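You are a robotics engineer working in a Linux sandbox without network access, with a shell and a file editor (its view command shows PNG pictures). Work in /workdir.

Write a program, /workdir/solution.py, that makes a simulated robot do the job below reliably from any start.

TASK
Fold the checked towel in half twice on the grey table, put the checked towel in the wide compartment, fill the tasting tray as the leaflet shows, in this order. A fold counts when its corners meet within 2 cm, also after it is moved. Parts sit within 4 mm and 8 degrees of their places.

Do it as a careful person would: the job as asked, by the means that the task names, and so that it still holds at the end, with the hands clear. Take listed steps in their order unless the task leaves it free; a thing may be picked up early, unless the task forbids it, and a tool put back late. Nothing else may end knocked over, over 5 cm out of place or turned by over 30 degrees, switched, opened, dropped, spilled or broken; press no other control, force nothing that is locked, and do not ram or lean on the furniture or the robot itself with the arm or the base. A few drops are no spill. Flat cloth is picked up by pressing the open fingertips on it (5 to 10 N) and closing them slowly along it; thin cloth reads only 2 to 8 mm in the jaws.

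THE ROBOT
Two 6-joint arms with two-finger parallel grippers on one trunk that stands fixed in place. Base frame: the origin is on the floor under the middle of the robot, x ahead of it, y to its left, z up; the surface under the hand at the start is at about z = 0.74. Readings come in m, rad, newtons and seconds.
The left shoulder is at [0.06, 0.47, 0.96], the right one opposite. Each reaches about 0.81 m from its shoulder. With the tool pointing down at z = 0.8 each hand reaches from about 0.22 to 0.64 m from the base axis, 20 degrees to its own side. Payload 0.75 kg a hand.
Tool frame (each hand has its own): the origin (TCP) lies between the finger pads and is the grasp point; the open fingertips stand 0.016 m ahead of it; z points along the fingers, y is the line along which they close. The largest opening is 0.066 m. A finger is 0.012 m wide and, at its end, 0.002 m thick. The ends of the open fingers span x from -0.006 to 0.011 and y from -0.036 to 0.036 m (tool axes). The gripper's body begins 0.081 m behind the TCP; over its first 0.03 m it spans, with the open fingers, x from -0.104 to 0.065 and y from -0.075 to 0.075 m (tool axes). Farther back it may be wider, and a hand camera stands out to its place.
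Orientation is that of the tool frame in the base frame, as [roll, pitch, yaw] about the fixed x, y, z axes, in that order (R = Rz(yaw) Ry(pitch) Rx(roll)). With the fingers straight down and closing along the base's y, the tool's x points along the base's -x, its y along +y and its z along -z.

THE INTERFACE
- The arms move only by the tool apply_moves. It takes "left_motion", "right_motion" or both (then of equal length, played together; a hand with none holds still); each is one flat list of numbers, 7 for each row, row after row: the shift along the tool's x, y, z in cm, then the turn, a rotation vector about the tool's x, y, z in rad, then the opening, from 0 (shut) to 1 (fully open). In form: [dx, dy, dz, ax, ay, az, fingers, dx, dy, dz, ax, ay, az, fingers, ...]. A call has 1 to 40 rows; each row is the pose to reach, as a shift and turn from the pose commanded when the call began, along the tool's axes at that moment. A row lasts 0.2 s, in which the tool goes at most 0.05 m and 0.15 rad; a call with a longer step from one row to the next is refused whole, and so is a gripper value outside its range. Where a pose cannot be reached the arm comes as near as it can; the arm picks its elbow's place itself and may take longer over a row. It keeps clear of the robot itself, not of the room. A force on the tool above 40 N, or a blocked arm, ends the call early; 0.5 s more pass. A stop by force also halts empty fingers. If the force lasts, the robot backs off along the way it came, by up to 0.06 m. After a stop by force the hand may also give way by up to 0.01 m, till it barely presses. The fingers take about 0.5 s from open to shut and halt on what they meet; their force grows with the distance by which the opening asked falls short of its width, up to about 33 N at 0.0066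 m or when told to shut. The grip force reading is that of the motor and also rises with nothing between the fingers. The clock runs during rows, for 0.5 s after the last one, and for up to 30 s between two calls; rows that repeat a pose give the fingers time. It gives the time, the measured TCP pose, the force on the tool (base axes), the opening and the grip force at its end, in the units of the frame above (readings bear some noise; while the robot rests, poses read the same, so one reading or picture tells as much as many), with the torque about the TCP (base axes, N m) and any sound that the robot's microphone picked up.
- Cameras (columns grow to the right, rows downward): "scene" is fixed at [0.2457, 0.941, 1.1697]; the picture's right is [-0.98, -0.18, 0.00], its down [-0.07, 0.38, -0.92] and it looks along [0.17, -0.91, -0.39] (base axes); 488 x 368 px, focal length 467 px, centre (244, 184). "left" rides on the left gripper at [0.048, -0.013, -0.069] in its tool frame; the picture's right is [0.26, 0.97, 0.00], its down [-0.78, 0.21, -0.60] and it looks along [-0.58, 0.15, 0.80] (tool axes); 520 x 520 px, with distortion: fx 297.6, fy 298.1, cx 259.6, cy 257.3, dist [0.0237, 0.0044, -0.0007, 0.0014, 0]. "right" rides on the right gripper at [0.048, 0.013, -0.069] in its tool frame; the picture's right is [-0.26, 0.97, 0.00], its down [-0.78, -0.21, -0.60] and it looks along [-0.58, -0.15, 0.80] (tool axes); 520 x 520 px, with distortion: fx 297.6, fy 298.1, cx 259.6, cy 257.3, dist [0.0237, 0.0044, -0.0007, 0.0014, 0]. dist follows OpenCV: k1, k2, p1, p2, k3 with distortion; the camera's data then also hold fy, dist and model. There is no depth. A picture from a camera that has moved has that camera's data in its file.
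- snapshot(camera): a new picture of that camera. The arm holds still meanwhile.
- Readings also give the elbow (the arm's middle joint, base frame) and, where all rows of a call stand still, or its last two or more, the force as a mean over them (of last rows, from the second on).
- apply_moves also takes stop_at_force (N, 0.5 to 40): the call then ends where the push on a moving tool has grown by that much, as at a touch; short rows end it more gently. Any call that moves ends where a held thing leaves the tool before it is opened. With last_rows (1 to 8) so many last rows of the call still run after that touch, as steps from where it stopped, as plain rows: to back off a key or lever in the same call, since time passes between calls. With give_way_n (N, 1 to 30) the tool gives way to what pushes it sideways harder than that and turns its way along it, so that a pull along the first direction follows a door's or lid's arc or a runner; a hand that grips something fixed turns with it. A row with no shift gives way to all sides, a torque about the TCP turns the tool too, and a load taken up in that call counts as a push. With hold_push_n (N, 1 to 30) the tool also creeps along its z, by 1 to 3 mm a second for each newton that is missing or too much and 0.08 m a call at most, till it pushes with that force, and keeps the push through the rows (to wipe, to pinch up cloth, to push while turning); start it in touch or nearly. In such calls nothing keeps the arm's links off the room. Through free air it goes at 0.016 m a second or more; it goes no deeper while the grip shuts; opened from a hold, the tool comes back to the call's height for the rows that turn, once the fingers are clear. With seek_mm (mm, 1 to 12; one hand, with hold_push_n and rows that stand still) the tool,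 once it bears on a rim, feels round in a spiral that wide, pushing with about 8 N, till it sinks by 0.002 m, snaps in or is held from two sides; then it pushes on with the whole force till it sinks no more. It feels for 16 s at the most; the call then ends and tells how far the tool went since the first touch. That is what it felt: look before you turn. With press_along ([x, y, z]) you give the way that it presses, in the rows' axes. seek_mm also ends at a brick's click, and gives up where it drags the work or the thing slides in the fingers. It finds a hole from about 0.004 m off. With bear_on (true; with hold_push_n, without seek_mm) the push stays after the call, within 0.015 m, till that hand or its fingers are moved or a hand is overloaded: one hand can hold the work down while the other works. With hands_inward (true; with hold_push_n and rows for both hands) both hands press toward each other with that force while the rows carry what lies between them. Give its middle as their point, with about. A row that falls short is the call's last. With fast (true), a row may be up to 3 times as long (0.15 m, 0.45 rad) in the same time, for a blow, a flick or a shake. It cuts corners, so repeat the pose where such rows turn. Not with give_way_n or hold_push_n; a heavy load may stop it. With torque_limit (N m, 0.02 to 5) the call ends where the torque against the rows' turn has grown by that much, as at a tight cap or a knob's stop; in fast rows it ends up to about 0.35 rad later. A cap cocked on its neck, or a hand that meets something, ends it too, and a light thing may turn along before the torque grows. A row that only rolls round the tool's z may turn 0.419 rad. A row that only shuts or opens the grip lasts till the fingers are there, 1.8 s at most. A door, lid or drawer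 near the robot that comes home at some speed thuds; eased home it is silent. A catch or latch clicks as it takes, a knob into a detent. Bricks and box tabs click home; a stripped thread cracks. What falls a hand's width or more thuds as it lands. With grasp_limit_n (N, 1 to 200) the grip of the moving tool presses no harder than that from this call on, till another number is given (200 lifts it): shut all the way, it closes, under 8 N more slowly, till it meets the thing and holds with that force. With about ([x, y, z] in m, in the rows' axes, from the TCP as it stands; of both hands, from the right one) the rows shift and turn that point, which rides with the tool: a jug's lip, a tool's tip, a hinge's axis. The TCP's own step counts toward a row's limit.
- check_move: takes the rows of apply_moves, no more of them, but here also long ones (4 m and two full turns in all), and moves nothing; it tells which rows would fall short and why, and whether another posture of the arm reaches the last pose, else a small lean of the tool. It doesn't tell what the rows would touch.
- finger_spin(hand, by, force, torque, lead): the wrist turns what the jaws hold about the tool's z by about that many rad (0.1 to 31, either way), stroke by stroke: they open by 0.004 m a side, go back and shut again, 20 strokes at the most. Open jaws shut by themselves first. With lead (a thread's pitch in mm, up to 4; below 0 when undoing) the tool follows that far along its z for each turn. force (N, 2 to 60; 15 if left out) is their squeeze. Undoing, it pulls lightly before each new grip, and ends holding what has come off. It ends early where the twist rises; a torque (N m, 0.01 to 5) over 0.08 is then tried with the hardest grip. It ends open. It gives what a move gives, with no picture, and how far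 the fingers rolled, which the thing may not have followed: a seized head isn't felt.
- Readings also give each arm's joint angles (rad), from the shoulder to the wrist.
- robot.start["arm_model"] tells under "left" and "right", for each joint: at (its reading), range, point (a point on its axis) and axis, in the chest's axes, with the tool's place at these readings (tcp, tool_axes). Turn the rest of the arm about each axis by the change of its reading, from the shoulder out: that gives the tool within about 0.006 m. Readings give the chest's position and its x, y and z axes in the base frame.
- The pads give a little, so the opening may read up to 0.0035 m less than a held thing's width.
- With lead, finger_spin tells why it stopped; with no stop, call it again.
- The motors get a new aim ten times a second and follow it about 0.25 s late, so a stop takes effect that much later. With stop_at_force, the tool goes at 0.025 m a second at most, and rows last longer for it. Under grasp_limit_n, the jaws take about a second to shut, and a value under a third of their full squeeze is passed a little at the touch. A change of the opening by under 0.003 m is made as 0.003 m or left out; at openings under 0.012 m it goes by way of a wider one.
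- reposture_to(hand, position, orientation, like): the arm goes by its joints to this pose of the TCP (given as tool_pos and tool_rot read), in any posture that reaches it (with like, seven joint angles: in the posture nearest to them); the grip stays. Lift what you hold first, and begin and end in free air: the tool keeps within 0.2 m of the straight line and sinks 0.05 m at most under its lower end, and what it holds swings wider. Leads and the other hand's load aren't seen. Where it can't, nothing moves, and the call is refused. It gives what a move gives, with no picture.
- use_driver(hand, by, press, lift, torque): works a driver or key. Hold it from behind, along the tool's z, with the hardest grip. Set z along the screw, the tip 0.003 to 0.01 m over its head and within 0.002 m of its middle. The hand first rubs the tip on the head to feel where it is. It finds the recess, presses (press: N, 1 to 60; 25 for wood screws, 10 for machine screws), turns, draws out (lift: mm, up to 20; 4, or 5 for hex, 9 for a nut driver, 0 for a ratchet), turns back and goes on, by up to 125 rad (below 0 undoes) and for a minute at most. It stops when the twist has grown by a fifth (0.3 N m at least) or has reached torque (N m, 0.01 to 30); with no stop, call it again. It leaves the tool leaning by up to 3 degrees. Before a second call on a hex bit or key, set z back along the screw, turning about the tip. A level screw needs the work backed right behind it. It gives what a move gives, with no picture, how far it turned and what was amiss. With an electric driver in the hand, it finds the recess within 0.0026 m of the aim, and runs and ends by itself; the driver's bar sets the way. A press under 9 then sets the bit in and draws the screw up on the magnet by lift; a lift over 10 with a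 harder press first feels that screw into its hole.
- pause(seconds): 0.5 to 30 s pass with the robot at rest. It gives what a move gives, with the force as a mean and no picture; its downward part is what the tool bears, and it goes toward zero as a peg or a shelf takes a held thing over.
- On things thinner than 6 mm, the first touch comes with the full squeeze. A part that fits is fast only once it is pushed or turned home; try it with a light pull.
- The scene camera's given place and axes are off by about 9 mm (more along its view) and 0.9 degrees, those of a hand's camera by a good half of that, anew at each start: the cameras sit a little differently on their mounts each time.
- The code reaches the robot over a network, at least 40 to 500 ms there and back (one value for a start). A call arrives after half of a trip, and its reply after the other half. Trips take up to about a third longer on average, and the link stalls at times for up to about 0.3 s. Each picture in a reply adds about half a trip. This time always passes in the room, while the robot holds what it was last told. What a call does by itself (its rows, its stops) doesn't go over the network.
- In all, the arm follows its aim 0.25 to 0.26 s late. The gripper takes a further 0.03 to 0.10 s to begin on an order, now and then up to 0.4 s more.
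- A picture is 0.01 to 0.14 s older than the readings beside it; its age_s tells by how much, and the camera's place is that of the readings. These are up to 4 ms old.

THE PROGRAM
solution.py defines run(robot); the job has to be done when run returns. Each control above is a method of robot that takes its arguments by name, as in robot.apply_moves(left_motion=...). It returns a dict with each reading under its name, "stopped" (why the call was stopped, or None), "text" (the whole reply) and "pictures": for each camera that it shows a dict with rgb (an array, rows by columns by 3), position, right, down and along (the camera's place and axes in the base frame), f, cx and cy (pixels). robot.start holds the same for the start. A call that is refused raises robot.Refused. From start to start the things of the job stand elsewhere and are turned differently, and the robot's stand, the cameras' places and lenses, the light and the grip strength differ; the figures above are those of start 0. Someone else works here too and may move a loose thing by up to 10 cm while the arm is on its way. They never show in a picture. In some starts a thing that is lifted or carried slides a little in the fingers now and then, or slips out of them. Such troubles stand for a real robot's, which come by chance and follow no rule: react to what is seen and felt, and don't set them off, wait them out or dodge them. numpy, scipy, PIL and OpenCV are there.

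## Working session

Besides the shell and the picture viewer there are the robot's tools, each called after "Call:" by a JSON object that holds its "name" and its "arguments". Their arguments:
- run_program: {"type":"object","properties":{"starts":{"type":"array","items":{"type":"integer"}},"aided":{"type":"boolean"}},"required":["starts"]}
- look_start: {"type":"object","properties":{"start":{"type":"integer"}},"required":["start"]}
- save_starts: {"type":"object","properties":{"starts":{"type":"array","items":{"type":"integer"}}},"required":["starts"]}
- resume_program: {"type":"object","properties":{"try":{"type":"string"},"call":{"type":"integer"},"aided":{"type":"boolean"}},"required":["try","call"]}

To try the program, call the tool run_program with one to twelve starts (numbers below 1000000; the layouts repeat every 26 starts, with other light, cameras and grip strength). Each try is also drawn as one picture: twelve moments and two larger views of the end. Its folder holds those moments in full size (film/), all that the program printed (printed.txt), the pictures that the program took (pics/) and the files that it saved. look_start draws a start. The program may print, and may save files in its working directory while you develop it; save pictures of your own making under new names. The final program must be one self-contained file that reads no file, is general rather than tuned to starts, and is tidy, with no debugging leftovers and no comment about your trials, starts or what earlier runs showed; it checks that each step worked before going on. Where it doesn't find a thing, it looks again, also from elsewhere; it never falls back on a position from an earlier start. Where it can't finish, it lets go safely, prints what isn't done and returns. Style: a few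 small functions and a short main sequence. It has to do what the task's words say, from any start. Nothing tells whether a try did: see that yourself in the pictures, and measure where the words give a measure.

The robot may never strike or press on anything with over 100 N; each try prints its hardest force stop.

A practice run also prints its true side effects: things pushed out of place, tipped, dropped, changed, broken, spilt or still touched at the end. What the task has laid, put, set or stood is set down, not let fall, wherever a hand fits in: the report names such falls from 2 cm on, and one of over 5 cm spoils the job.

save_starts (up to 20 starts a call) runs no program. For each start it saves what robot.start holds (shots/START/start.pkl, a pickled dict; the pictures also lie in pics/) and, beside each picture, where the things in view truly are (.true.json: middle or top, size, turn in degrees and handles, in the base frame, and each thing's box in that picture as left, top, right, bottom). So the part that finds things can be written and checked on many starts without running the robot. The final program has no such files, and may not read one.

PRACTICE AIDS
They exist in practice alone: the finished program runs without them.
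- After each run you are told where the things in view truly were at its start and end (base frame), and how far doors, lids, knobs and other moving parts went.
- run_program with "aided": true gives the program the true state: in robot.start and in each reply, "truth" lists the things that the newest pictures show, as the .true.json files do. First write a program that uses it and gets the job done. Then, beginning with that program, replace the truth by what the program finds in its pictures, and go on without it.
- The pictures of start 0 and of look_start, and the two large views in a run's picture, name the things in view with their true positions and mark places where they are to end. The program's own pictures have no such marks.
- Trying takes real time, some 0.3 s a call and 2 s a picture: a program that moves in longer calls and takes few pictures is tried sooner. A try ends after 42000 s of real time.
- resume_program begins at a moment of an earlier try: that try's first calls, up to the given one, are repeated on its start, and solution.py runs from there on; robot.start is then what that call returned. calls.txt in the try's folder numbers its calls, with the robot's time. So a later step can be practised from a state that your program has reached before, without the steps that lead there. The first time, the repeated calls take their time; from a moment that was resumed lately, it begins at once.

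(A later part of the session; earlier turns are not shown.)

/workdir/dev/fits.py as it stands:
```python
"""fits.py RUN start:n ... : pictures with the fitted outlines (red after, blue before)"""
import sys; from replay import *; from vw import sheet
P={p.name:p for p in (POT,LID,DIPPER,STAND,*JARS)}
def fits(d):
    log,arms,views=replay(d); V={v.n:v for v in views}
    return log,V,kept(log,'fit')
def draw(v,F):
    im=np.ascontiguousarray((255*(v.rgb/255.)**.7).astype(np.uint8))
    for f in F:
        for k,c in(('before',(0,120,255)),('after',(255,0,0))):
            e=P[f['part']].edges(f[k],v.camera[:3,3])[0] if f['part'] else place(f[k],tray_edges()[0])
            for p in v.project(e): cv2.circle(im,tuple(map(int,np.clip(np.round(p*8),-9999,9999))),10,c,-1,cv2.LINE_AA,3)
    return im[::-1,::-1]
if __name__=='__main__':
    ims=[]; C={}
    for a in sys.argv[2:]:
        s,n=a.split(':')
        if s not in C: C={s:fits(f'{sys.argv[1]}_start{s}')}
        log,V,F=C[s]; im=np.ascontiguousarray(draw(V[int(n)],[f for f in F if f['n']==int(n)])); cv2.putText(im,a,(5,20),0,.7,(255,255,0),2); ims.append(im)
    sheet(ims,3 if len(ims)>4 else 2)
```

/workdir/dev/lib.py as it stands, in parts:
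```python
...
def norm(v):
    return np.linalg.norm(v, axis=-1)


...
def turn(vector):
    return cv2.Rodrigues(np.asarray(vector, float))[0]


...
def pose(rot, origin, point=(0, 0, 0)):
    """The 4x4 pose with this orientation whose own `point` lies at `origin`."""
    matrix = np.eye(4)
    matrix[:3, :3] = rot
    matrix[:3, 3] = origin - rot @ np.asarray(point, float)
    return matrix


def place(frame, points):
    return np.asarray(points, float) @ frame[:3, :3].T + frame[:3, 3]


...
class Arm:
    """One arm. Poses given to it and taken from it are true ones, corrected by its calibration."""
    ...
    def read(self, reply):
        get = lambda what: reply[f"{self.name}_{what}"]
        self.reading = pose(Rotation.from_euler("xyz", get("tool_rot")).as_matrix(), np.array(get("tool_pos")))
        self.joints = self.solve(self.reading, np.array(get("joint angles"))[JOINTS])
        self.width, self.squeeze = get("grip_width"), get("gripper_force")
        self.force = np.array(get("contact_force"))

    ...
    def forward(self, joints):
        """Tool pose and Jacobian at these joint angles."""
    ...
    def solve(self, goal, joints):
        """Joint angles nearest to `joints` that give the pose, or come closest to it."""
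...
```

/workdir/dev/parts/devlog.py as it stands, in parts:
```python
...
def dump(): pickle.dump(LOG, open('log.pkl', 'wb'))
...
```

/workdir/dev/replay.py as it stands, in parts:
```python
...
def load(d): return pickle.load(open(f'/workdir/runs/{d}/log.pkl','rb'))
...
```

```bash
cd /workdir; tail -12 runs/022_start3/out.txt; for s in 0 1 2 4 8; do echo "== $s"; grep -vE "close|shut|held" runs/021_start$s/out.txt | cut -c1-130 | head -32; done
```

```text
  File "solution.py", line 267, in play
    reply = arm.robot.apply_moves(**{f"{arm.name}_motion": arm.rows(part[:, :6], part[:, 6])
                                     for arm, part in parts.items()}, **options)
  File "solution.py", line 1306, in call
    r = getattr(s.r, name)(**kw)
           ~~~~~~~~~~~~^^
Refused: row 7 steps farther than a row can; nothing moved

== 0
0 21:32:36
found 6 29.8
pot 29.8 ([700.0, 238.0, 770.0], {'yaw': 88.0, 'tilt': 0, 'foot_top_z': [0.74, 0.8]})
   set 36 [2.4, -1.3, 5.4] [-1.2, 0.5, 2.5]
   tray r 51 d [1.3, 0.4, -0.7] lean [0.0, -0.0] 0.97
   tray r 53 d [-0.6, 1.2, 1.1] lean [0.0, -0.1] 0.93
   over 58 [-0.4, -2.0, 16.0] [4.0, 1.0, -4.6]
   in 59 [0.3, 1.7, 9.6] [-1.8, -1.3, 5.3]
   down 60 [4.4, 1.8, 8.4] [-6.1, -4.4, 10.3]
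  END ([515.0, -254.0, 778.0], {'yaw': -9.0, 'tilt': 0, 'foot_top_z': [0.748, 0.808]}) [410.0, -355.0, 755.0]
dipper 80.9 ([509.0, 302.0, 803.0], {'yaw': -83.0, 'tilt': 0, 'foot_top_z': [0.746, 0.861]})
   pot r 89 d [-0.9, 1.7, -0.6] lean [-0.0, -0.0] 0.74
   pot r 91 d [0.6, -0.2, -1.0] lean [0.0, -0.0] 0.96
   over 96 [0.8, 0.2, 18.6] [5.2, 3.9, -0.6]
   in 97 [-1.3, 0.1, 6.4] [-0.4, -0.9, 2.8]
   down 98 [1.2, -0.1, 2.2] [1.1, 1.0, 7.7]
  END ([515.0, -254.0, 811.0], {'yaw': -166.0, 'tilt': 0, 'foot_top_z': [0.753, 0.868]}) [410.0, -355.0, 755.0]
lid 139.0 ([434.0, 385.0, 753.0], {'yaw': 16.0, 'tilt': 0, 'foot_top_z': [0.74, 0.766]})
   set 115 [1.9, -1.3, 3.5] [-2.4, 3.8, 9.3]
   dipper r 129 d [0.2, -2.2, 0.5] lean [-0.0, 0.4] 0.70
   dipper r 131 d [-5.4, 2.5, -0.0] lean [-0.1, -0.5] 0.86
   thread 137 [1.2, 1.9, -7.7] [1.6, -0.1, 2.0]
   over 143 [0.1, 0.3, 6.8] [9.4, 4.7, -4.8]
   in 144 [1.5, 0.2, 3.1] [1.4, -0.1, 2.8]
   seek 145 [7.0, 2.0, 1.1] [-0.8, 0.7, 8.4] time: 215.0
left_tool_pos: [0.3996, 0.2688, 0.9218]
left_tool_rot: [3.112, 0.331, 2.401]
left_contact_force: [1.1, -1.2, -0.9]
left_mean force: [1.27, -0.92, -0.92]
left_moment: [0.05, 0.03, 0.01]
left_grip_width: 0.0658
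left_gripper_force: 0.1
== 1
1 21:33:10
found 6 33.7
pot 33.7 ([614.0, 449.0, 770.0], {'yaw': -18.0, 'tilt': 0, 'foot_top_z': [0.74, 0.8]})
   set 36 [2.3, 1.6, 2.4] [-1.7, 3.9, 6.3]
   tray r 53 d [0.7, -0.4, -0.0] lean [-0.0, -0.0] 0.98
   tray r 55 d [-0.4, 1.1, 1.0] lean [-0.0, -0.0] 0.97
   over 60 [1.3, 0.9, 17.1] [-0.6, 0.1, 1.7]
   in 61 [0.1, 1.5, 7.3] [1.5, 0.3, 2.2]
   down 62 [1.0, 1.7, 0.5] [-0.8, -0.1, 7.1]
  END ([516.0, -254.0, 778.0], {'yaw': -133.0, 'tilt': 0, 'foot_top_z': [0.748, 0.808]}) [410.0, -355.0, 755.0]
dipper 89.3 ([644.0, 265.0, 803.0], {'yaw': -70.0, 'tilt': 0, 'foot_top_z': [0.746, 0.861]})
   pot r 95 d [0.3, 2.1, -0.1] lean [-0.0, -0.0] 0.76
   pot r 97 d [-0.0, -0.5, -1.1] lean [0.0, 0.0] 0.97
   over 102 [-0.1, 0.5, 17.0] [7.7, 4.0, -1.9]
   in 103 [-0.6, 0.6, 10.5] [1.0, 0.8, 2.6]
   down 104 [5.2, 1.6, 10.0] [0.5, -1.1, 12.1]
  END ([516.0, -253.0, 811.0], {'yaw': 114.0, 'tilt': 0, 'foot_top_z': [0.753, 0.868]}) [410.0, -355.0, 755.0]
lid 154.5 ([452.0, 298.0, 753.0], {'yaw': -119.0, 'tilt': 0, 'foot_top_z': [0.74, 0.766]})
   set 122 [3.1, -1.8, 3.4] [-4.3, 6.1, 5.4]
   dipper r 136 d [0.3, -0.3, 0.8] lean [0.2, -0.4] 0.69
   dipper r 138 d [-5.4, 1.6, -0.0] lean [0.5, -0.6] 0.76
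   thread 144 [0.1, -0.4, -10.6] [1.1, 0.8, 3.0]
   over 148 [-0.2, 0.0, 7.7] [-1.8, -0.1, -3.1]
   in 149 [2.2, 1.2, 1.9] [0.8, 0.5, 2.3]
   seek 150 [5.1, 1.7, 0.2] [6.5, 5.0, 4.9] time: 229.7
left_tool_pos: [0.3971, 0.2646, 0.9238]
left_tool_rot: [-3.105, 0.342, 2.469]
left_contact_force: [1.2, -0.8, -0.2]
left_mean force: [1.64, -1.02, -0.94]
left_moment: [0.08, 0.02, 0.0]
left_grip_width: 0.0657
left_gripper_force: 0.1
== 2
2 21:33:15
found 6 33.3
pot 33.3 ([365.0, 304.0, 770.0], {'yaw': -171.0, 'tilt': 0, 'foot_top_z': [0.74, 0.8]})
   set 35 [2.0, 1.5, -0.1] [0.2, -0.3, 2.3]
   tray r 48 d [0.1, -1.2, 0.4] lean [-0.0, 0.0] 0.91
   tray r 50 d [0.3, -0.1, -0.7] lean [-0.0, 0.1] 1.00
   over 52 [-0.1, -0.1, 16.8] [-5.5, -3.6, 0.7]
   in 53 [0.3, 0.1, 5.7] [-2.2, -0.8, 2.4]
   down 54 [1.1, -0.0, 0.3] [-2.7, -1.3, 6.7]
  END ([517.0, -255.0, 778.0], {'yaw': 102.0, 'tilt': 0, 'foot_top_z': [0.748, 0.808]}) [410.0, -355.0, 755.0]
dipper 78.9 ([666.0, 231.0, 803.0], {'yaw': -117.0, 'tilt': 0, 'foot_top_z': [0.746, 0.861]})
   pot r 79 d [2.0, -0.4, -1.3] lean [-0.0, -0.0] 0.86
   pot r 81 d [0.4, 0.3, -0.1] lean [-0.0, 0.0] 0.96
   over 86 [-0.7, 1.3, 17.0] [6.3, 5.1, -0.9]
   in 87 [1.1, 0.5, 8.9] [0.3, -0.2, 3.3]
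   down 88 [7.4, 1.3, 7.2] [-0.7, 0.0, 8.8]
  END ([518.0, -255.0, 810.0], {'yaw': 97.0, 'tilt': 0, 'foot_top_z': [0.753, 0.868]}) [410.0, -355.0, 755.0]
lid 133.4 ([309.0, 447.0, 753.0], {'yaw': 61.0, 'tilt': 0, 'foot_top_z': [0.74, 0.766]})
   set 103 [0.3, -1.0, 1.0] [-3.6, 5.7, 4.0]
   dipper r 116 d [0.9, -1.1, 0.3] lean [0.4, 0.1] 0.74
   dipper r 118 d [-4.6, 2.5, 0.0] lean [0.5, 0.1] 0.88
   thread 122 [-1.4, -0.4, -11.8] [-0.3, -0.3, 2.8]
   over 126 [0.2, -0.6, 7.5] [3.9, 2.9, -2.4]
   in 127 [0.3, 0.8, 0.8] [-1.7, -1.4, 5.5]
   down 127 [0.3, 0.8, 0.8] [-1.7, -1.4, 5.5]
  END ([518.0, -255.0, 814.0], {'yaw': -45.0, 'tilt': 0, 'foot_top_z': [0.801, 0.827]}) [410.0, -355.0, 755.0]
pale jar 191.0 ([483.0, 307.0, 765.0], {'yaw': 149.0, 'tilt': 0, 'foot_top_z': [0.74, 0.791]})
   set 143 [1.5, 0.0, 0.5] [0.7, -0.7, 2.8]
   tray r 156 d [-0.4, 0.3, 0.3] lean [-0.0, 0.1] 0.97
   tray r 158 d [0.3, -0.0, -0.3] lean [-0.0, 0.1] 1.00
   over 160 [0.2, -0.1, 16.5] [-3.7, -0.9, 0.6]
   in 161 [0.8, 0.8, 6.7] [0.1, 0.4, 2.2]
== 4
4 21:32:36
found 6 32.5
pot 32.5 ([474.0, 424.0, 770.0], {'yaw': -62.0, 'tilt': 0, 'foot_top_z': [0.74, 0.8]})
   set 35 [3.9, -1.6, 5.9] [-0.6, 0.3, 8.5]
   tray r 48 d [0.4, -1.8, -0.5] lean [0.0, -0.0] 0.94
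   tray r 50 d [-0.0, 0.6, 0.2] lean [-0.0, -0.0] 0.95
   over 55 [-0.5, 0.6, 16.5] [-1.3, -0.8, -4.5]
   in 56 [1.4, 1.6, 8.7] [2.3, 1.6, 2.5]
   down 57 [2.0, 1.6, 0.4] [0.6, -0.4, 5.2]
  END ([518.0, -254.0, 778.0], {'yaw': -169.0, 'tilt': 0, 'foot_top_z': [0.748, 0.808]}) [410.0, -355.0, 755.0]
dipper 83.1 ([674.0, 144.0, 803.0], {'yaw': -103.0, 'tilt': 0, 'foot_top_z': [0.746, 0.861]})
   pot r 87 d [2.6, 1.4, -0.7] lean [-0.0, -0.0] 0.84
   pot r 89 d [-0.2, -0.1, -0.4] lean [0.0, 0.0] 0.95
   over 91 [0.4, 0.2, 17.5] [4.9, 2.5, -2.9]
   in 92 [0.3, 0.3, 8.4] [1.0, 0.6, 4.0]
   down 93 [2.4, 0.8, 3.2] [-0.1, -0.3, 8.2]
  END ([517.0, -253.0, 811.0], {'yaw': 117.0, 'tilt': 0, 'foot_top_z': [0.753, 0.868]}) [410.0, -355.0, 755.0]
lid 146.2 ([487.0, 310.0, 753.0], {'yaw': 34.0, 'tilt': 0, 'foot_top_z': [0.74, 0.766]})
   set 107 [3.6, -2.8, 4.7] [-3.6, 6.2, 3.1]
   dipper r 120 d [-0.8, -1.1, 0.8] lean [0.3, -0.5] 0.66
   dipper r 122 d [-2.5, 1.0, 0.0] lean [0.1, -0.5] 0.90
   thread 128 [1.1, -0.0, -5.8] [2.2, 2.0, 2.6]
   over 134 [-1.4, 0.8, 6.7] [7.8, 5.6, -3.8]
   in 135 [1.0, -0.2, 4.3] [-0.3, 0.0, 3.0]
   seek 136 [1.3, 2.3, 0.0] [-10.7, -9.7, 11.7] time: 218.5
left_tool_pos: [0.3939, 0.2664, 0.9173]
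left_tool_rot: [-3.116, 0.286, 2.477]
left_contact_force: [0.4, -0.9, 0.2]
left_mean force: [1.16, -1.0, -0.33]
left_moment: [0.07, 0.06, 0.01]
left_grip_width: 0.0657
left_gripper_force: 0.1
== 8
8 21:33:15
found 6 30.7
pot 30.7 ([630.0, 374.0, 770.0], {'yaw': 82.0, 'tilt': 0, 'foot_top_z': [0.74, 0.8]})
   set 37 [1.6, 0.3, 1.8] [-4.5, 6.8, 6.5]
   tray r 54 d [0.2, -0.9, -1.3] lean [0.0, -0.0] 0.92
   tray r 56 d [0.2, 0.5, 0.2] lean [0.0, -0.0] 0.97
   over 61 [1.4, 0.9, 16.3] [6.1, 4.1, -3.4]
   in 62 [2.4, -0.0, 12.8] [-3.2, -1.0, 10.4]
   seek 63 [0.9, -1.0, 0.5] [-1.5, -0.4, 3.6] time: 83.9
left_tool_pos: [0.3972, 0.2614, 0.9217]
left_tool_rot: [-3.117, 0.349, 2.468]
left_contact_force: [-0.7, 0.5, 0.4]
left_mean force: [2.38, -1.59, -1.04]
left_moment: [-0.05, 0.0, -0.02]
left_grip_width: 0.0659
left_gripper_force: 0.1
left_joint angles: [0.515, 0.031, 0.0, 2.058, 0.119, 0.
   down 63 [0.9, -1.0, 0.5] [-1.5, -0.4, 3.6]
  END ([516.0, -256.0, 778.0], {'yaw': -23.0, 'tilt': 0, 'foot_top_z': [0.748, 0.808]}) [410.0, -355.0, 755.0]
dipper 86.8 ([668.0, 259.0, 803.0], {'yaw': -72.0, 'tilt': 0, 'foot_top_z': [0.746, 0.861]})
   pot r 97 d [1.2, -1.4, -1.2] lean [-0.0, -0.0] 0.65
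   pot r 99 d [0.2, 0.3, -0.5] lean [0.0, 0.0] 0.88
   over 104 [-0.1, -0.2, 16.5] [1.9, 1.9, -2.9]
   in 105 [2.1, 1.4, 11.4] [1.4, 1.9, 2.7]
   seek 106 [0.9, 1.5, 1.4] [-5.4, -5.4, 8.2] time: 160.5
left_tool_pos: [0.396, 0.2601, 0.9211]
left_tool_rot: [-3.121, 0.349, 2.463]
left_contact_force: [1.5, -0.9, -2.0]
left_mean force: [2.41, -1.63, -1.49]
left_moment: [0.0, -0.06, 0.02]
left_grip_width: 0.0659
left_gripper_force: 0.0
```

```bash
cd /workdir/dev; cat replay.py; cat > fric.py <<'E'
import sys,pickle; import numpy as np
from lib import *
class R: pass
def series(d):
    log=pickle.load(open(f'/workdir/runs/{d}/log.pkl','rb')); r=R(); r.start=log[0][1]
    out={}
    for name in('left','right'):
        a=Arm(r,name); C=a.reading.copy(); qc=a.joints.copy(); head=np.zeros(6); run=np.zeros(6); L=[]
        for e in log[1:]:
            if e[0]!='apply_moves': continue
            kw,rep=e[1],e[2]; a.read(rep)
            if name+'_motion' not in kw: continue
            rows=np.reshape(kw[name+'_motion'],(-1,7))
            for row in rows:
                F=C@pose(turn(row[3:6]),row[:3]/100); q=a.solve(F,qc); dq=q-qc; qc=q
                s=np.where(abs(dq)>1e-4,np.sign(dq),head); run=np.where(s==head,run+abs(dq),abs(dq)); head=s
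            C=F
            if rep['stopped'] or 'hold_push_n' in kw:
                C=a.reading.copy(); qc=a.joints.copy(); L.append(None); break
            L.append((e[3],np.degrees(qc-a.joints),head.copy(),np.degrees(run),a.width,a.force.copy(),np.degrees(a.joints),a.reading[:3,3].copy()))
        out[name]=[l for l in L if l]
    return out
if __name__=='__main__':
    np.set_printoptions(precision=2,suppress=True,linewidth=200)
    for d in sys.argv[1:]:
        S=series(d)
        for name,L in S.items():
            D=np.array([l[1] for l in L]);H=np.array([l[2] for l in L]);RUN=np.array([l[3] for l in L])
            m=lambda j,s:np.median(D[(H[:,j]==s)&(RUN[:,j]>2),j]); sd=lambda j:np.std(np.concatenate([D[(H[:,j]==s)&(RUN[:,j]>2),j]-m(j,s) for s in(1,-1)]))
            print(d,name[0],len(L),'slack',np.array([(m(j,1)-m(j,-1))/2 for j in range(6)]),'mid',np.array([(m(j,1)+m(j,-1))/2 for j in range(6)]),'sd',np.array([sd(j) for j in range(6)]))
E
python3 fric.py 022_start{3,5,6,9,12,13,17,18,19}
```

```text
import pickle, numpy as np, lib
from lib import *
class Rb: pass
def load(d): return pickle.load(open(f'/workdir/runs/{d}/log.pkl','rb'))
def replay(d):
    log=load(d); r=Rb(); r.start=log[0][1]
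    arms={n:Arm(r,n) for n in('left','right')}; views=[]
    for e in log[1:]:
        if e[0]=='keep':
            if e[1]=='calib':
                for n,(o,m) in e[2].items(): arms[n].offsets,arms[n].remount=o,m
                for v in views: v.update()
        elif e[0]=='snapshot':
            n=e[1]['camera']
            if n in arms:
                v=View(e[2]['pictures'][n],arms[n]); v.truth={t['name']:t for t in e[2].get('truth',[])}; v.n=e[3]; views.append(v)
        elif 'time' in e[2]:
            for a in arms.values(): a.read(e[2])
    return log,arms,views
def kept(log,tag): return [e[2] for e in log if e[0]=='keep' and e[1]==tag]
022_start3 l 28 slack [-0.03  0.71  0.36  0.63  0.13  0.42] mid [-0.02 -0.35  0.24  0.2  -0.12 -0.08] sd [ 0.12  2.12  0.86 14.57 10.57  8.64]
022_start3 r 34 slack [0.05 0.81 0.33 0.24 0.17 0.14] mid [ 0.1  -0.4  -0.02 -0.46 -0.13  0.21] sd [0.13 0.2  0.36 0.36 0.26 0.37]
022_start5 l 38 slack [-0.01  0.62  0.44  0.16  0.11 -0.02] mid [-0.11 -0.35  0.1  -0.3  -0.03  0.02] sd [0.24 0.37 0.48 0.39 0.26 0.48]
022_start5 r 97 slack [-0.06  0.59  0.35  0.25  0.14  0.21] mid [ 0.07 -0.2  -0.17 -0.35  0.02  0.26] sd [0.22 0.31 0.44 0.36 0.34 0.25]
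022_start6 l 19 slack [-0.06  0.7   0.22  0.19  0.17  0.23] mid [-0.12 -1.13 -0.15  1.12  0.03 -0.21] sd [0.21 0.54 0.87 0.23 0.45 0.31]
022_start6 r 20 slack [-0.13  0.74  0.25  0.29  0.07  0.11] mid [ 0.08 -0.45  0.02 -0.43 -0.27  0.27] sd [0.19 0.38 0.58 0.33 0.36 0.17]
022_start9 l 20 slack [-0.01  0.61  0.45  0.03  0.14  0.16] mid [-0.06 -0.25  0.02  0.   -0.26 -0.06] sd [0.12 0.3  0.23 0.38 0.21 0.17]
022_start9 r 17 slack [-0.03  0.44  0.11  0.28  0.2   0.18] mid [ 0.06 -0.01 -0.08 -0.48 -0.07  0.06] sd [0.06 0.35 0.19 0.41 0.28 0.29]
022_start12 l 38 slack [0.09 0.63 0.28 0.08 0.23 0.17] mid [ 0.06 -0.06 -0.18  0.06  0.04 -0.1 ] sd [0.16 0.38 0.54 0.69 0.26 0.64]
022_start12 r 72 slack [0.03 0.66 0.25 0.41 0.14 0.15] mid [ 0.03 -0.25 -0.02 -0.28 -0.03  0.16] sd [0.18 0.23 0.34 0.27 0.3  0.26]
022_start13 l 21 slack [0.25 0.78 0.3  0.15 0.05 0.32] mid [-0.16 -1.09 -0.48  1.06  0.18 -0.26] sd [0.18 0.47 0.26 0.1  0.27 0.29]
022_start13 r 18 slack [-0.06  0.84  0.32  0.16  0.39 -0.07] mid [-0.21 -0.35  0.   -0.49 -0.09 -0.16] sd [0.16 0.37 0.57 0.28 0.34 0.37]
022_start17 l 39 slack [ 0.14  0.76  0.51 -0.04  0.34  0.03] mid [-0.14 -0.88 -0.47  0.99  0.03 -0.21] sd [0.26 0.36 0.42 0.31 0.34 0.59]
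022_start17 r 89 slack [0.03 0.59 0.27 0.25 0.14 0.22] mid [ 0.06 -0.35  0.15 -0.36 -0.13  0.25] sd [0.2  0.25 0.33 0.37 0.25 0.27]
022_start18 l 38 slack [0.05 0.49 0.3  0.24 0.18 0.25] mid [ 0.03 -0.22  0.03 -0.36 -0.03  0.04] sd [0.21 0.35 0.3  0.45 0.29 0.25]
022_start18 r 201 slack [1.03 0.87 0.46 0.53 0.04 0.19] mid [-1.01 -0.22 -0.05 -0.51  0.04  0.32] sd [1.35 0.53 0.67 0.36 0.4  0.28]
022_start19 l 84 slack [0.05 0.66 0.45 0.37 0.19 0.24] mid [-0.01 -0.27 -0.15  0.03  0.06 -0.15] sd [0.13 0.36 0.43 0.71 0.28 0.55]
022_start19 r 37 slack [0.04 0.63 0.28 0.21 0.09 0.22] mid [ 0.02 -0.5   0.06 -0.73 -0.1   0.29] sd [0.37 0.31 0.37 0.35 0.32 0.31]
```

```bash
cd /workdir/dev; cat > fric2.py <<'E'
import sys,pickle,glob; import numpy as np
from lib import *
class R: pass
def series(d):
    log=pickle.load(open(f'{d}/log.pkl','rb')); r=R(); r.start=log[0][1]; out=[]
    for name in('left','right'):
        a=Arm(r,name); C=a.reading.copy(); qc=a.joints.copy(); head=np.zeros(6); run=np.zeros(6); L=[]; qprev=a.joints.copy()
        for e in log[1:]:
            if e[0]!='apply_moves': continue
            kw,rep=e[1],e[2]; a.read(rep)
            if name+'_motion' not in kw: continue
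            if rep['stopped'] or 'hold_push_n' in kw or 'short' in rep['text'] or len(L)>70: break
            rows=np.reshape(kw[name+'_motion'],(-1,7)); last=np.zeros(6)
            for row in rows:
                F=C@pose(turn(row[3:6]),row[:3]/100); q=a.solve(F,qc); dq=q-qc; qc=q
                s=np.where(abs(dq)>2e-4,np.sign(dq),head); run=np.where(s==head,run+abs(dq),abs(dq)); head=s; last=np.where(abs(dq)>2e-4,dq,last)
            C=F; J=a.forward(a.joints)[1]; W=np.r_[a.force,rep[name+'_moment']]
            wr=place(a.reading,[0,0,-.2])-a.points[1]; el=np.array(rep[name+'_elbow'])-a.points[1]; tc=a.reading[:3,3]-a.points[1]
            L.append(dict(d=np.degrees(qc-a.joints),h=head.copy(),run=np.degrees(run),last=np.degrees(last),mov=np.degrees(a.joints-qprev),q=np.degrees(a.joints),J=J,p=a.reading[:3,3].copy(),tau=J.T@W,F=a.force.copy(),w=a.width,sq=a.squeeze,rw=norm(wr[:2]),re=norm(el[:2]),rt=norm(tc[:2]),n=e[3]))
            qprev=a.joints.copy()
        out.append((d,name,L))
    return out
S=[s for d in sorted(glob.glob('/workdir/runs/02[12]_start*')) for s in series(d)]
pickle.dump(S,open('fric.pkl','wb')); print(len(S),sum(len(s[2]) for s in S))
E
time python3 fric2.py
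cat > fric3.py <<'E'
import pickle,numpy as np
np.set_printoptions(precision=2,suppress=True,linewidth=200)
S=pickle.load(open('fric.pkl','rb'))
A=[l for d,n,L in S for l in L]; g=lambda k,A=A:np.array([l[k] for l in A])
tau,h,run,mov,rw,rt,re=map(g,'tau h run mov rw rt re'.split()); ok0=abs(g('q')[:,4])>15
for j in range(6):
    ok=ok0&(run[:,j]>2.5)&(mov[:,j]*h[:,j]>0)
    X=np.c_[np.ones(len(A)),rt-.45,h[:,j],h[:,j]*(rt-.45),h[:,j]*(re-.15)][ok]; y=tau[ok,j]
    c=np.linalg.lstsq(X,y,rcond=None)[0]; print(j,ok.sum(),c,'res',np.std(y-X@c).round(3))
E
python3 fric3.py
```

```text
48 2397
0 937 [-0.01  0.44  0.04 -0.36  1.17] res 0.376
1 1763 [ 0.32  1.48 -0.66 -5.34  1.92] res 1.169
2 1246 [ 0.3  -0.62 -2.07  2.7  -0.86] res 0.998
3 793 [ 0.01 -0.07 -0.02  0.8  -1.38] res 0.131
4 1615 [ 0.05  1.69  0.2   0.04 -2.89] res 1.293
5 1030 [ 0.01  0.01  0.01  0.25 -0.25] res 0.041
real	0m20.677s
user	0m19.535s
sys	0m1.105s
```

```bash
cd /workdir/dev; cat > fric3.py <<'E'
import pickle,numpy as np
np.set_printoptions(precision=2,suppress=True,linewidth=200)
S=pickle.load(open('fric.pkl','rb'))
def skew(p): return np.array([[0,-p[2],p[1]],[p[2],0,-p[0]],[-p[1],p[0],0]])
def fit(feat,names,show=True):
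    rowsX=[];rowsE=[];y=[];jj=[];ss=[];LL=[]
    for k,(d,n,L) in enumerate(S):
        for l in L:
            if abs(l['q'][4])<20 or l['F'][2]>4: continue
            G=np.linalg.solve(l['J'],np.block([[np.eye(3),-skew(l['p']-[.35,0,1])],[np.zeros((3,3)),np.eye(3)]]))*57.3
            for j in range(6):
                if l['run'][j]>2.2 and l['mov'][j]*l['h'][j]>0:
                    f=feat(l,j); x=np.zeros((6,len(f))); x[j]=f; rowsX.append(x.ravel()); rowsE.append(G[j]*.01); y.append(l['d'][j]); jj.append(j); ss.append(k); LL.append(l)
    X=np.array(rowsX);Ei=np.array(rowsE);y=np.array(y);jj=np.array(jj);ss=np.array(ss)
    E=np.zeros((len(y),6*len(S)))
    for i in range(len(y)): E[i,6*ss[i]:6*ss[i]+6]=Ei[i]
    M=np.c_[X,E]; w=np.ones(len(y))
    for _ in range(4):
        c=np.linalg.solve(M.T@(M*w[:,None])+1e-3*np.eye(M.shape[1]),M.T@(y*w)); r=y-M@c; w=1/(1+(r/.3)**2)
    print(names)
    for j in range(6): print(j,(jj==j).sum(),c[:X.shape[1]].reshape(6,-1)[j],'mad',(1.48*np.median(abs(r[jj==j]))).round(3))
    return r,jj,ss,LL,c[X.shape[1]:].reshape(-1,6)
if __name__=='__main__':
    fit(lambda l,j:[1,l['h'][j]],'1 h')
    r,jj,ss,LL,E=fit(lambda l,j:[1,l['rt']-.45,l['re']-.15,l['h'][j],l['h'][j]*(l['rt']-.45),l['h'][j]*(l['re']-.15),l['h'][j]*min(abs(l['last'][j]),5)/5],'1 rt re h h*rt h*re h*speed')
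    H=np.array([l['h'][j] for l,j in zip(LL,jj)])
    print('per-segment slack dev'); 
    T=np.array([[np.median((r*H)[(ss==k)&(jj==j)]) if ((ss==k)&(jj==j)).sum()>8 else np.nan for j in range(6)] for k in range(len(S))]); print(np.nanstd(T,0)); print(E.mean(0),E.std(0))
E
python3 fric3.py
```

```text
1 h
0 916 [0.05 0.03] mad 0.15
1 1614 [-1.02  0.71] mad 0.253
2 1211 [-0.41  0.4 ] mad 0.238
3 752 [-0.07  0.19] mad 0.216
4 1492 [-0.1   0.17] mad 0.245
5 976 [0.13 0.14] mad 0.256
1 rt re h h*rt h*re h*speed
0 916 [ 0.05  0.08 -0.19  0.1   0.18 -1.34 -0.12] mad 0.135
1 1614 [-1.07 -0.62 -2.77  0.71  0.41  1.51  0.09] mad 0.163
2 1211 [-0.43 -0.12  0.47  0.33 -0.37  0.41  0.16] mad 0.244
3 752 [ 0.01 -0.31  0.16  0.11 -0.26  0.75  0.2 ] mad 0.19
4 1492 [-0.01 -0.75  0.33  0.11 -0.5   0.78  0.13] mad 0.232
5 976 [ 0.06  0.18 -0.57  0.04 -0.16  0.15  0.17] mad 0.246
per-segment slack dev
[0.05 0.05 0.06 0.07 0.06 0.06]
[-0.03 -0.03 -0.79 -0.68  1.29  0.02] [0.05 0.1  0.5  1.28 0.3  0.12]
```

```bash
cd /workdir/dev; sed -n 18,40p ../runs/022_start19/out.txt | cut -c1-150; tail -40 ../runs/022_start3/out.txt | head -30 | cut -c1-150; python3 - <<'E'
from replay import *
log=load('022_start19')
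for e in log:
    if e[0] in('apply_moves','snapshot') and 74<=e[3]<=93:
        r=e[2]; t=[x for x in r.get('truth',[]) if 'dipper' in x['name'] and 'stand' not in x['name']]
        print(e[3],e[0],e[1].get('camera'),r.get('time'),r.get('right_tool_pos'),r.get('right_grip_width'),r.get('right_contact_force'),r.get('stopped'),t and (t[0]['centre'],t[0].get('tilt')), [l for l in r['text'].split('\n') if 'sound' in l or 'heard' in l])
E
```

```text
done pot 57 80.9 ([616.0, -254.0, 778.0], 0)
   close l 59 d [1.6, -5.3, 0.1] lean [0.0, 0.0] 0.94
   close l 61 d [-1.0, 0.8, 0.5] lean [0.0, 0.0] 0.84
   shut 63 0.0074 11.5 [-5.1, 1.9, 3.3]
   held l 66 d [1.1, 3.1, 0.5] lean [-1.1, -0.3] 0.39
   held l 66 d [6.3, 7.8, -1.1] lean [-1.3, -2.7] 0.57
   close r 68 d [-6.1, -7.9, 5.5] lean [-2.2, -2.4] 0.82
   close r 70 d [0.5, 0.3, -1.3] lean [-2.7, -2.2] 0.87
   shut 72 0.0106 30.4 [-2.0, -3.4, 2.2]
   held r 77 d [-0.7, -0.4, -1.2] lean [0.4, 0.1] 0.88
   sight r 77 d [0.7, -0.7, -0.9] lean [-0.0, -0.0] 0.80
   held r 79 d [0.8, 2.0, -0.1] lean [-0.2, -2.0] 0.97
   sight r 79 d [2.9, -6.3, -0.2] lean [-0.0, -0.0] 0.29
   down 85 [1.9, 0.1, 4.6] [0.9, 0.7, 5.2]
   down 86 [-0.5, -0.6, 1.0] [3.5, 1.0, 2.9]
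   seated r 89 d [1.0, -3.6, 4.6] lean [-0.1, -0.2] 0.38
   close r 91 d [-11.9, -12.4, -0.1] lean [-0.0, 0.0] 0.33
FAIL the dipper is not where it was seen 92 141.1 ([585.0, -286.0, 769.0], 78)
   close l 94 d [1.7, -10.8, 0.1] lean [-0.0, -0.0] 0.10
FAIL the dipper's stand is not where it was seen 95 146.4 ([585.0, -286.0, 769.0], 78)
   looked 103 left [('pale jar', [470.0, 425.0, 740.0]), ('lid', [695.0, 385.0, 740.0]), ('amber jar', [375.0, 265.0, 740.0]), ('dark jar', [470.0, 28
   close l 106 d [-0.9, -12.2, -0.5] lean [0.0, 0.0] 0.17
FAIL the dipper's stand is not where it was seen 107 169.0 ([585.0, -286.0, 769.0], 78)
   held r 46 d [-0.0, 2.2, 0.5] lean [1.0, -1.6] 0.70
   sight r 46 d [1.2, 0.0, -0.8] lean [0.0, -0.0] 0.96
   held r 48 d [0.2, -0.1, -0.1] lean [-0.1, -0.3] 0.63
   sight r 48 d [0.0, 0.1, 0.5] lean [0.0, 0.0] 1.00
   over 50 [0.6, 0.2, 2.8] [2.1, 0.8, 2.3]
   in 51 [-1.6, -0.5, -8.5] [-3.3, -0.9, 1.8]
   down 52 [-0.7, -0.1, 0.1] [-4.9, -1.9, 7.1]
   seated r 55 d [-2.2, 0.1, -0.3] lean [1.4, -0.7] 0.76
done pot 56 90.3 ([565.0, -255.0, 778.0], 0)
   close l 58 d [0.5, -0.5, 0.8] lean [-0.0, -0.0] 0.98
   close l 60 d [-0.8, 0.1, 0.0] lean [-0.0, -0.0] 0.83
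   shut 62 0.0077 6.3 [-3.0, 1.9, 2.2]
   held l 65 d [-1.6, -1.9, 2.6] lean [0.0, -0.4] 0.75
   close r 67 d [-1.5, -3.3, 2.9] lean [-0.0, -0.4] 0.82
   close r 69 d [-0.0, 0.4, -2.2] lean [0.1, 0.0] 0.78
   shut 72 0.0104 30.3 [3.7, 2.3, 0.6]
   held r 77 d [3.8, 0.1, -3.6] lean [0.1, -0.5] 0.76
   sight r 77 d [-0.8, -0.8, -1.3] lean [0.0, -0.0] 0.56
   held r 79 d [2.9, -0.6, -1.6] lean [0.7, 0.5] 0.97
   sight r 79 d [0.4, 0.2, -0.6] lean [0.0, -0.0] 0.86
   down 84 [2.5, 1.4, 1.6] [1.5, 0.6, 5.3]
   seated r 87 d [1.9, -0.9, -2.5] lean [-0.4, 0.7] 0.71
done dipper 88 152.0 ([565.0, -254.0, 811.0], 0)
p), 0.06), things, opening_for(part))
    ~~~~~~^^^^^^^^^^^^^^^^^^^^^^^^^^^^^^^^^^^^^^^^^^^^^^^^^^^^^^^^^^^^^^^^^^^^^^^^^^^
  File "solution.py", line 1004, in travel
    checked(play({arm: path}, {arm: [arm.opening if opening is None else opening] * len(path)}))
            ~~~~^^^^^^^^^^^^^^^^^^^^^^^^^^^^^^^^^^^^^^^^^^^^^^^^^^^^^^^^^^^^^^^^^^^^^^^^^^^^^^^
  File "solution.py", line 267, in play
    reply = arm.robot.apply_moves(**{f"{arm.name}_motion": arm.rows(part[:, :6], part[:, 6])
74 apply_moves None 115.1 [0.4003, -0.0115, 0.8848] 0.0106 [-2.8, -2.5, 1.1] None ([0.402, -0.01, 0.826], 3) []
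75 apply_moves None 120.4 [0.3999, -0.0115, 0.884] 0.0106 [-1.9, -2.1, 1.5] None ([0.402, -0.011, 0.825], 3) []
76 apply_moves None 125.0 [0.6179, -0.2092, 0.9311] 0.0106 [0.4, -0.5, 2.0] None ([0.619, -0.208, 0.875], 4) []
77 snapshot right None None None None None ([0.619, -0.208, 0.874], 4) []
78 apply_moves None 127.0 [0.6113, -0.2402, 0.9325] 0.0106 [12.6, 8.6, 3.0] None ([0.611, -0.237, 0.876], 5) []
79 snapshot right None None None None None ([0.611, -0.237, 0.876], 5) []
80 apply_moves None 129.0 [0.6233, -0.2722, 0.8797] 0.0106 [0.8, 0.0, 3.1] None ([0.603, -0.273, 0.835], 34) []
81 apply_moves None 130.0 [0.6169, -0.2558, 0.8782] 0.0106 [7.9, 3.8, 0.0] None ([0.596, -0.256, 0.833], 35) []
82 apply_moves None 131.1 [0.6151, -0.257, 0.8774] 0.0106 [-3.1, -1.4, -2.0] None ([0.594, -0.257, 0.833], 35) []
83 apply_moves None 132.2 [0.6184, -0.2562, 0.8807] 0.0106 [2.7, 2.1, -2.2] None ([0.598, -0.256, 0.836], 34) []
84 apply_moves None 133.2 [0.6177, -0.2562, 0.8794] 0.0106 [6.2, 3.6, -1.7] None ([0.597, -0.256, 0.834], 35) []
85 apply_moves None 134.8 [0.6185, -0.2566, 0.8666] 0.0106 [0.9, 0.7, 5.2] None ([0.595, -0.256, 0.824], 39) []
86 apply_moves None 135.9 [0.6164, -0.257, 0.863] 0.0106 [3.5, 1.0, 2.9] None ([0.592, -0.257, 0.821], 40) []
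87 apply_moves None 137.2 [0.6161, -0.2571, 0.8613] 0.0329 [4.7, 2.6, 2.2] None ([0.585, -0.286, 0.769], 78) []
88 apply_moves None 138.7 [0.615, -0.2582, 0.9279] 0.0329 [0.8, 0.0, -5.8] None ([0.585, -0.286, 0.769], 78) []
89 snapshot right None None None None None ([0.585, -0.286, 0.769], 78) []
90 apply_moves None 141.1 [0.6053, -0.2587, 0.9274] 0.0329 [5.8, 2.8, 3.1] None ([0.585, -0.286, 0.769], 78) []
91 snapshot right None None None None None ([0.585, -0.286, 0.769], 78) []
92 snapshot scene None None None None None ([0.585, -0.286, 0.769], 78) []
93 apply_moves None 146.4 [0.605, -0.259, 0.9265] 0.0329 [3.1, 1.1, 1.9] None ([0.585, -0.286, 0.769], 78) []
```

```bash
cd /workdir/dev; python3 - <<'E'
from replay import *
np.set_printoptions(precision=1,suppress=True,linewidth=200)
log=load('022_start19')
for e in log:
    if e[0] in('apply_moves',) and 76<=e[3]<=81:
        r=e[2]; print(e[3],np.degrees(r['right_joint angles']),np.degrees(r['right_tool_rot']),r['right_moment']); print(np.reshape(e[1]['right_motion'],(-1,7))[-12:,:6]*[1,1,1,57.3,57.3,57.3])
        print([l for l in r['text'].split('\n') if not l.startswith(('left','right','chest','time'))])
E
```

```text
76 [ 28.1  40.8   0.   56.  -10.9  60.9  32.8] [177.3  24.4 178.1] [0.0, 0.2, -0.04]
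[[  1.7  -9.   -8.   10.6   4.8  28.5]
 [  2.8 -10.7  -8.5  13.1   5.3  34.3]
 [  4.1 -12.4  -9.   15.8   5.7  40.2]
 [  5.3 -14.   -9.6  18.5   5.9  46. ]
 [  6.7 -15.5 -10.3  21.4   5.9  51.9]
 [  8.  -17.1 -11.   24.3   5.7  57.7]
 [  9.4 -18.5 -11.8  27.4   5.3  63.6]
 [ 10.9 -20.  -12.6  30.6   4.6  69.4]
 [ 12.3 -21.3 -13.5  33.8   3.8  75.2]
 [ 13.8 -22.6 -14.4  37.2   2.6  80.9]
 [ 15.  -22.4 -12.4  37.1   3.   81. ]
 [ 15.  -22.4 -12.4  37.1   3.   81. ]]
[]
78 [25.3 35.3  0.  65.8 -9.7 55.4 30.4] [176.4  25.  177.9] [0.11, 0.17, -0.04]
[[-0.3  0.1 -1.1  0.1 -1.2 -0.1]
 [-0.6 -2.3 -1.1 -0.1 -1.2  0. ]
 [-0.6 -4.7 -1.1 -0.4 -1.4  0.3]
 [-0.6 -4.7 -1.1 -0.4 -1.4  0.3]
 [-0.6 -4.7 -1.1 -0.4 -1.4  0.3]]
[]
80 [ 22.5  38.8   0.   69.7 -12.5  49.1  30.4] [179.4  24.8 178.2] [-0.05, 0.26, -0.06]
[[ 0.4 -1.8  2.3  1.5  1.  -0.1]
 [ 1.  -1.8  3.4  1.8  1.  -0.2]
 [ 1.6 -1.9  4.6  2.1  1.  -0.3]
 [ 2.2 -1.9  5.7  2.4  1.  -0.5]
 [ 2.2 -1.9  5.7  2.4  1.  -0.5]]
[]
81 [ 24.2  38.8   0.   70.  -12.5  48.8  31.7] [178.8  24.8 178.6] [-0.15, 0.14, -0.03]
[[ 0.1  1.6 -1.1 -1.1 -0.9  0.1]
 [ 0.1  1.6 -1.1 -1.1 -0.9  0.1]]
[]
```

```bash
cd /workdir/dev; cat > fric4.py <<'E'
from fric3 import *
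r,jj,ss,LL,E=fit(lambda l,j:[1,l['rt']-.45,l['re']-.15,l['h'][j],l['h'][j]*(l['rt']-.45),l['h'][j]*(l['re']-.15)],'')
for j in range(6): print(j,np.percentile(abs(r[jj==j]),[50,90,99,100]))
for i in np.flatnonzero((abs(r)>.8)&(jj<3)): print(S[ss[i]][0][-12:],S[ss[i]][1],LL[i]['n'],jj[i],r[i].round(2),LL[i]['h'][jj[i]],LL[i]['p'],LL[i]['F'])
E
python3 fric4.py | tail -50; python3 fits.py 022 19:77 19:79
```

```text
0 [0.1  0.25 0.43 1.45]
1 [0.11 0.35 0.67 0.97]
2 [0.17 0.51 1.1  1.93]
3 [  0.14   0.39 179.42 179.88]
4 [ 0.16  0.42  0.8  94.88]
5 [  0.16   0.46 179.56 180.43]
s/021_start0 left 28 2 1.42 -1.0 [0.69 0.24 0.8 ] [-16.7   4.9   2.2]
s/021_start1 left 22 2 -0.84 -1.0 [0.41 0.42 0.96] [-6.1 -0.2 -0.1]
s/021_start1 left 24 1 0.91 1.0 [0.52 0.3  0.98] [-11.6   3.5  -2.9]
s/021_start1 left 24 2 -1.36 -1.0 [0.52 0.3  0.98] [-11.6   3.5  -2.9]
s/021_start1 left 124 2 -0.95 1.0 [0.36 0.01 0.83] [  5.7 -10.   -4.9]
s/021_start1 left 167 2 -0.9 -1.0 [ 0.36 -0.    0.79] [-5.7  9.   1.5]
/021_start10 left 24 2 -0.83 -1.0 [0.52 0.3  0.98] [-11.2   3.2  -2.9]
/021_start10 left 39 2 0.89 1.0 [0.4  0.26 0.92] [ 7.3 -3.7 -1.2]
/021_start10 right 116 2 -0.83 -1.0 [ 0.51 -0.26  1.02] [ 0.1  0.3 -5.3]
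/021_start11 left 24 2 -1.07 -1.0 [0.52 0.3  0.98] [-11.6   3.7  -3.3]
/021_start11 left 123 2 -1.23 -1.0 [0.52 0.3  0.98] [-11.    4.3  -3.5]
/021_start12 right 1 1 0.97 1.0 [ 0.33 -0.14  1.  ] [-5.7 -6.9 -3. ]
/021_start12 right 16 1 0.81 1.0 [ 0.32 -0.14  0.93] [-5.8 -6.4 -1.4]
/021_start16 left 118 2 0.83 -1.0 [0.42 0.42 0.95] [-7.2  1.  -1.1]
/021_start16 left 162 2 -0.81 1.0 [0.38 0.49 0.84] [1.7 0.4 3. ]
/021_start16 left 175 2 0.8 1.0 [0.36 0.   0.83] [ 6.5 -9.6 -3.6]
/021_start16 right 53 2 1.02 1.0 [ 0.51 -0.21  0.82] [ 5.3  2.9 -6. ]
s/021_start3 left 117 2 -0.97 -1.0 [0.52 0.3  0.98] [-11.4   5.2  -3.1]
s/021_start7 left 155 2 -1.21 -1.0 [0.52 0.3  0.98] [-11.3   3.9  -2.8]
/022_start12 left 31 2 1.64 -1.0 [0.71 0.28 0.79] [-16.3   5.    1.7]
/022_start13 right 47 2 -1.93 -1.0 [ 0.57 -0.21  0.83] [-9.6 -5.9  0.2]
/022_start16 right 55 2 1.19 -1.0 [ 0.52 -0.26  0.86] [ 0.8 -0.3 -5.6]
/022_start16 right 130 1 -0.9 -1.0 [ 0.52 -0.21  0.92] [ 8.6  5.9 -2. ]
/022_start16 right 172 2 -1.07 -1.0 [ 0.32 -0.08  0.98] [-4.7 -6.5 -2.6]
/022_start17 left 1 2 -1.01 -1.0 [0.33 0.14 0.99] [-7.4  7.5 -2.4]
/022_start17 left 23 2 -1.08 -1.0 [0.52 0.29 0.98] [-12.3   4.   -4.2]
/022_start19 left 16 2 1.19 -1.0 [0.41 0.12 0.93] [-7.5  6.2 -0.9]
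/022_start19 left 162 2 -0.82 -1.0 [0.52 0.3  0.98] [-8.9  3.3 -2. ]
/022_start19 right 78 0 -1.45 -1.0 [ 0.61 -0.24  0.93] [12.6  8.6  3. ]
/022_start19 right 78 1 0.89 -1.0 [ 0.61 -0.24  0.93] [12.6  8.6  3. ]
s/022_start3 right 10 2 -0.88 -1.0 [ 0.52 -0.17  0.94] [-13.8 -10.   -3.6]
s/022_start5 left 21 1 -0.87 1.0 [0.41 0.42 0.97] [-3.5  1.1  0.3]
s/022_start5 left 23 2 1.05 -1.0 [0.51 0.3  0.98] [-12.    3.5  -3.4]
s/022_start5 left 32 2 0.83 -1.0 [0.65 0.36 0.79] [ 0.3  0.8 -5.9]
s/022_start5 left 36 2 0.88 1.0 [0.39 0.   0.84] [  8.  -11.9  -2.6]
s/022_start5 right 57 2 1.04 -1.0 [ 0.57 -0.31  0.86] [ 3.9  0.8 -4.1]
s/022_start5 right 133 2 0.88 -1.0 [ 0.32 -0.09  0.98] [-3.6 -3.6 -1.3]
s/022_start5 right 140 2 1.36 -1.0 [ 0.32 -0.09  0.98] [-7.4 -9.6 -4.3]
s/022_start6 left 10 2 1.1 -1.0 [0.54 0.2  0.95] [-8.1  5.6 -1.2]
s/022_start6 left 16 2 -1.44 -1.0 [0.45 0.14 0.93] [-11.9   9.8  -1.7]
s/022_start6 right 4 1 -0.8 1.0 [ 0.44 -0.15  0.91] [-7.4 -5.9 -0.5]
s/022_start6 right 4 2 1.17 -1.0 [ 0.44 -0.15  0.91] [-7.4 -5.9 -0.5]
s/022_start6 right 10 2 1.06 -1.0 [ 0.57 -0.25  0.94] [-16.2  -8.   -3.4]
s/022_start6 right 16 2 -1.54 -1.0 [ 0.48 -0.18  0.93] [-14.2 -10.4  -2.4]
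```

View /workdir/dev/m.png

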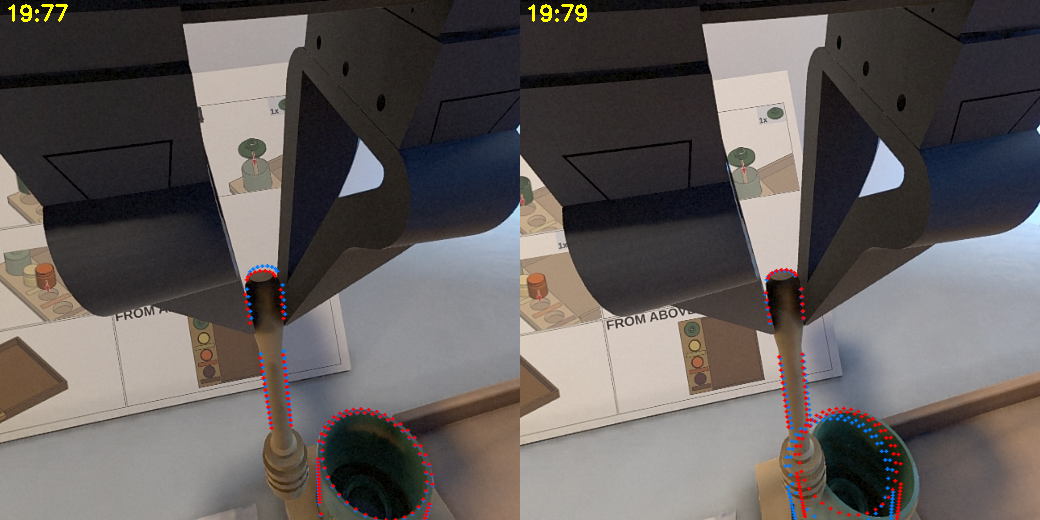

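```bash
cd /workdir/dev; python3 - <<'E'
from replay import *
log=load('022_start19')
for e in log:
    if e[0] in('snapshot',) and e[3] in(77,79,89):
        r=e[2]; print(e[3],[(x['name'],x['centre'],x.get('tilt'),x.get('size'),x.get('foot_top_z')) for x in r['truth'] if 'jar' not in x['name']]); p=list(r['pictures'].values())[0]; print(p['position'],p.get('age_s'))
E
ls ../runs/022_start19/ ../runs/022_start19/film
```

```text
../runs/022_start19/:
calls.txt
film
film.png
log.pkl
out.txt
pics
printed.txt
solution.py

../runs/022_start19/film:
00_0s.png
01_32s.png
02_51s.png
03_75s.png
04_96s.png
05_125s.png
06_142s.png
07_169s.png
08_203s.png
09_251s.png
10_282s.png
11_322s.pngTraceback (most recent call last):
  File "<stdin>", line 5, in <module>
KeyError: 'centre'
```

```bash
cd /workdir/dev; python3 - <<'E'
from replay import *
log=load('022_start19')
for e in log:
    if e[0] in('snapshot',) and e[3] in(77,79,89):
        r=e[2]; print(e[3],[(x['name'],x.get('centre',x.get('top')),x.get('tilt'),x.get('foot_top_z')) for x in r['truth'] if 'jar' not in x['name']]); p=list(r['pictures'].values())[0]; print(p['position'],p.get('age_s'))
E
```

```text
77 [('checked towel', [0.503, 0.022, 0.741], None, None), ('grey table', [0.685, -0.05, 0.74], None, None), ('wide compartment', [0.51, -0.396, 0.748], None, None), ('honey pot', [0.616, -0.254, 0.778], 0, [0.748, 0.808]), ('honey dipper', [0.619, -0.208, 0.874], 4, [0.815, 0.932]), ('pot lid', [0.696, 0.387, 0.753], 0, [0.74, 0.766]), ('tasting tray', [0.51, -0.355, 0.755], 0, [0.74, 0.77]), ('tray leaflet', [0.833, -0.1, 0.873], 0, [0.74, 1.005]), ('dipper stand', [0.711, 0.194, 0.755], 0, [0.74, 0.77])]
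[ 0.5473 -0.1985  0.973 ] 0.023
79 [('checked towel', [0.503, 0.022, 0.741], None, None), ('grey table', [0.685, -0.05, 0.74], None, None), ('wide compartment', [0.51, -0.396, 0.748], None, None), ('honey pot', [0.614, -0.261, 0.784], 14, [0.745, 0.823]), ('honey dipper', [0.611, -0.237, 0.876], 5, [0.818, 0.935]), ('pot lid', [0.696, 0.387, 0.753], 0, [0.74, 0.766]), ('tasting tray', [0.51, -0.355, 0.755], 0, [0.74, 0.77]), ('tray leaflet', [0.833, -0.1, 0.873], 0, [0.74, 1.005]), ('dipper stand', [0.711, 0.194, 0.755], 0, [0.74, 0.77])]
[ 0.5403 -0.2303  0.9749] 0.044
89 [('checked towel', [0.503, 0.022, 0.741], None, None), ('grey table', [0.685, -0.05, 0.74], None, None), ('wide compartment', [0.51, -0.396, 0.748], None, None), ('honey pot', [0.616, -0.254, 0.778], 0, [0.748, 0.808]), ('honey dipper', [0.585, -0.286, 0.769], 78, [0.743, 0.796]), ('pot lid', [0.696, 0.387, 0.753], 0, [0.74, 0.766]), ('tasting tray', [0.51, -0.355, 0.755], 0, [0.74, 0.77]), ('tray leaflet', [0.833, -0.1, 0.873], 0, [0.74, 1.005]), ('dipper stand', [0.711, 0.194, 0.755], 0, [0.74, 0.77])]
[ 0.5442 -0.2459  0.9702] 0.025
```

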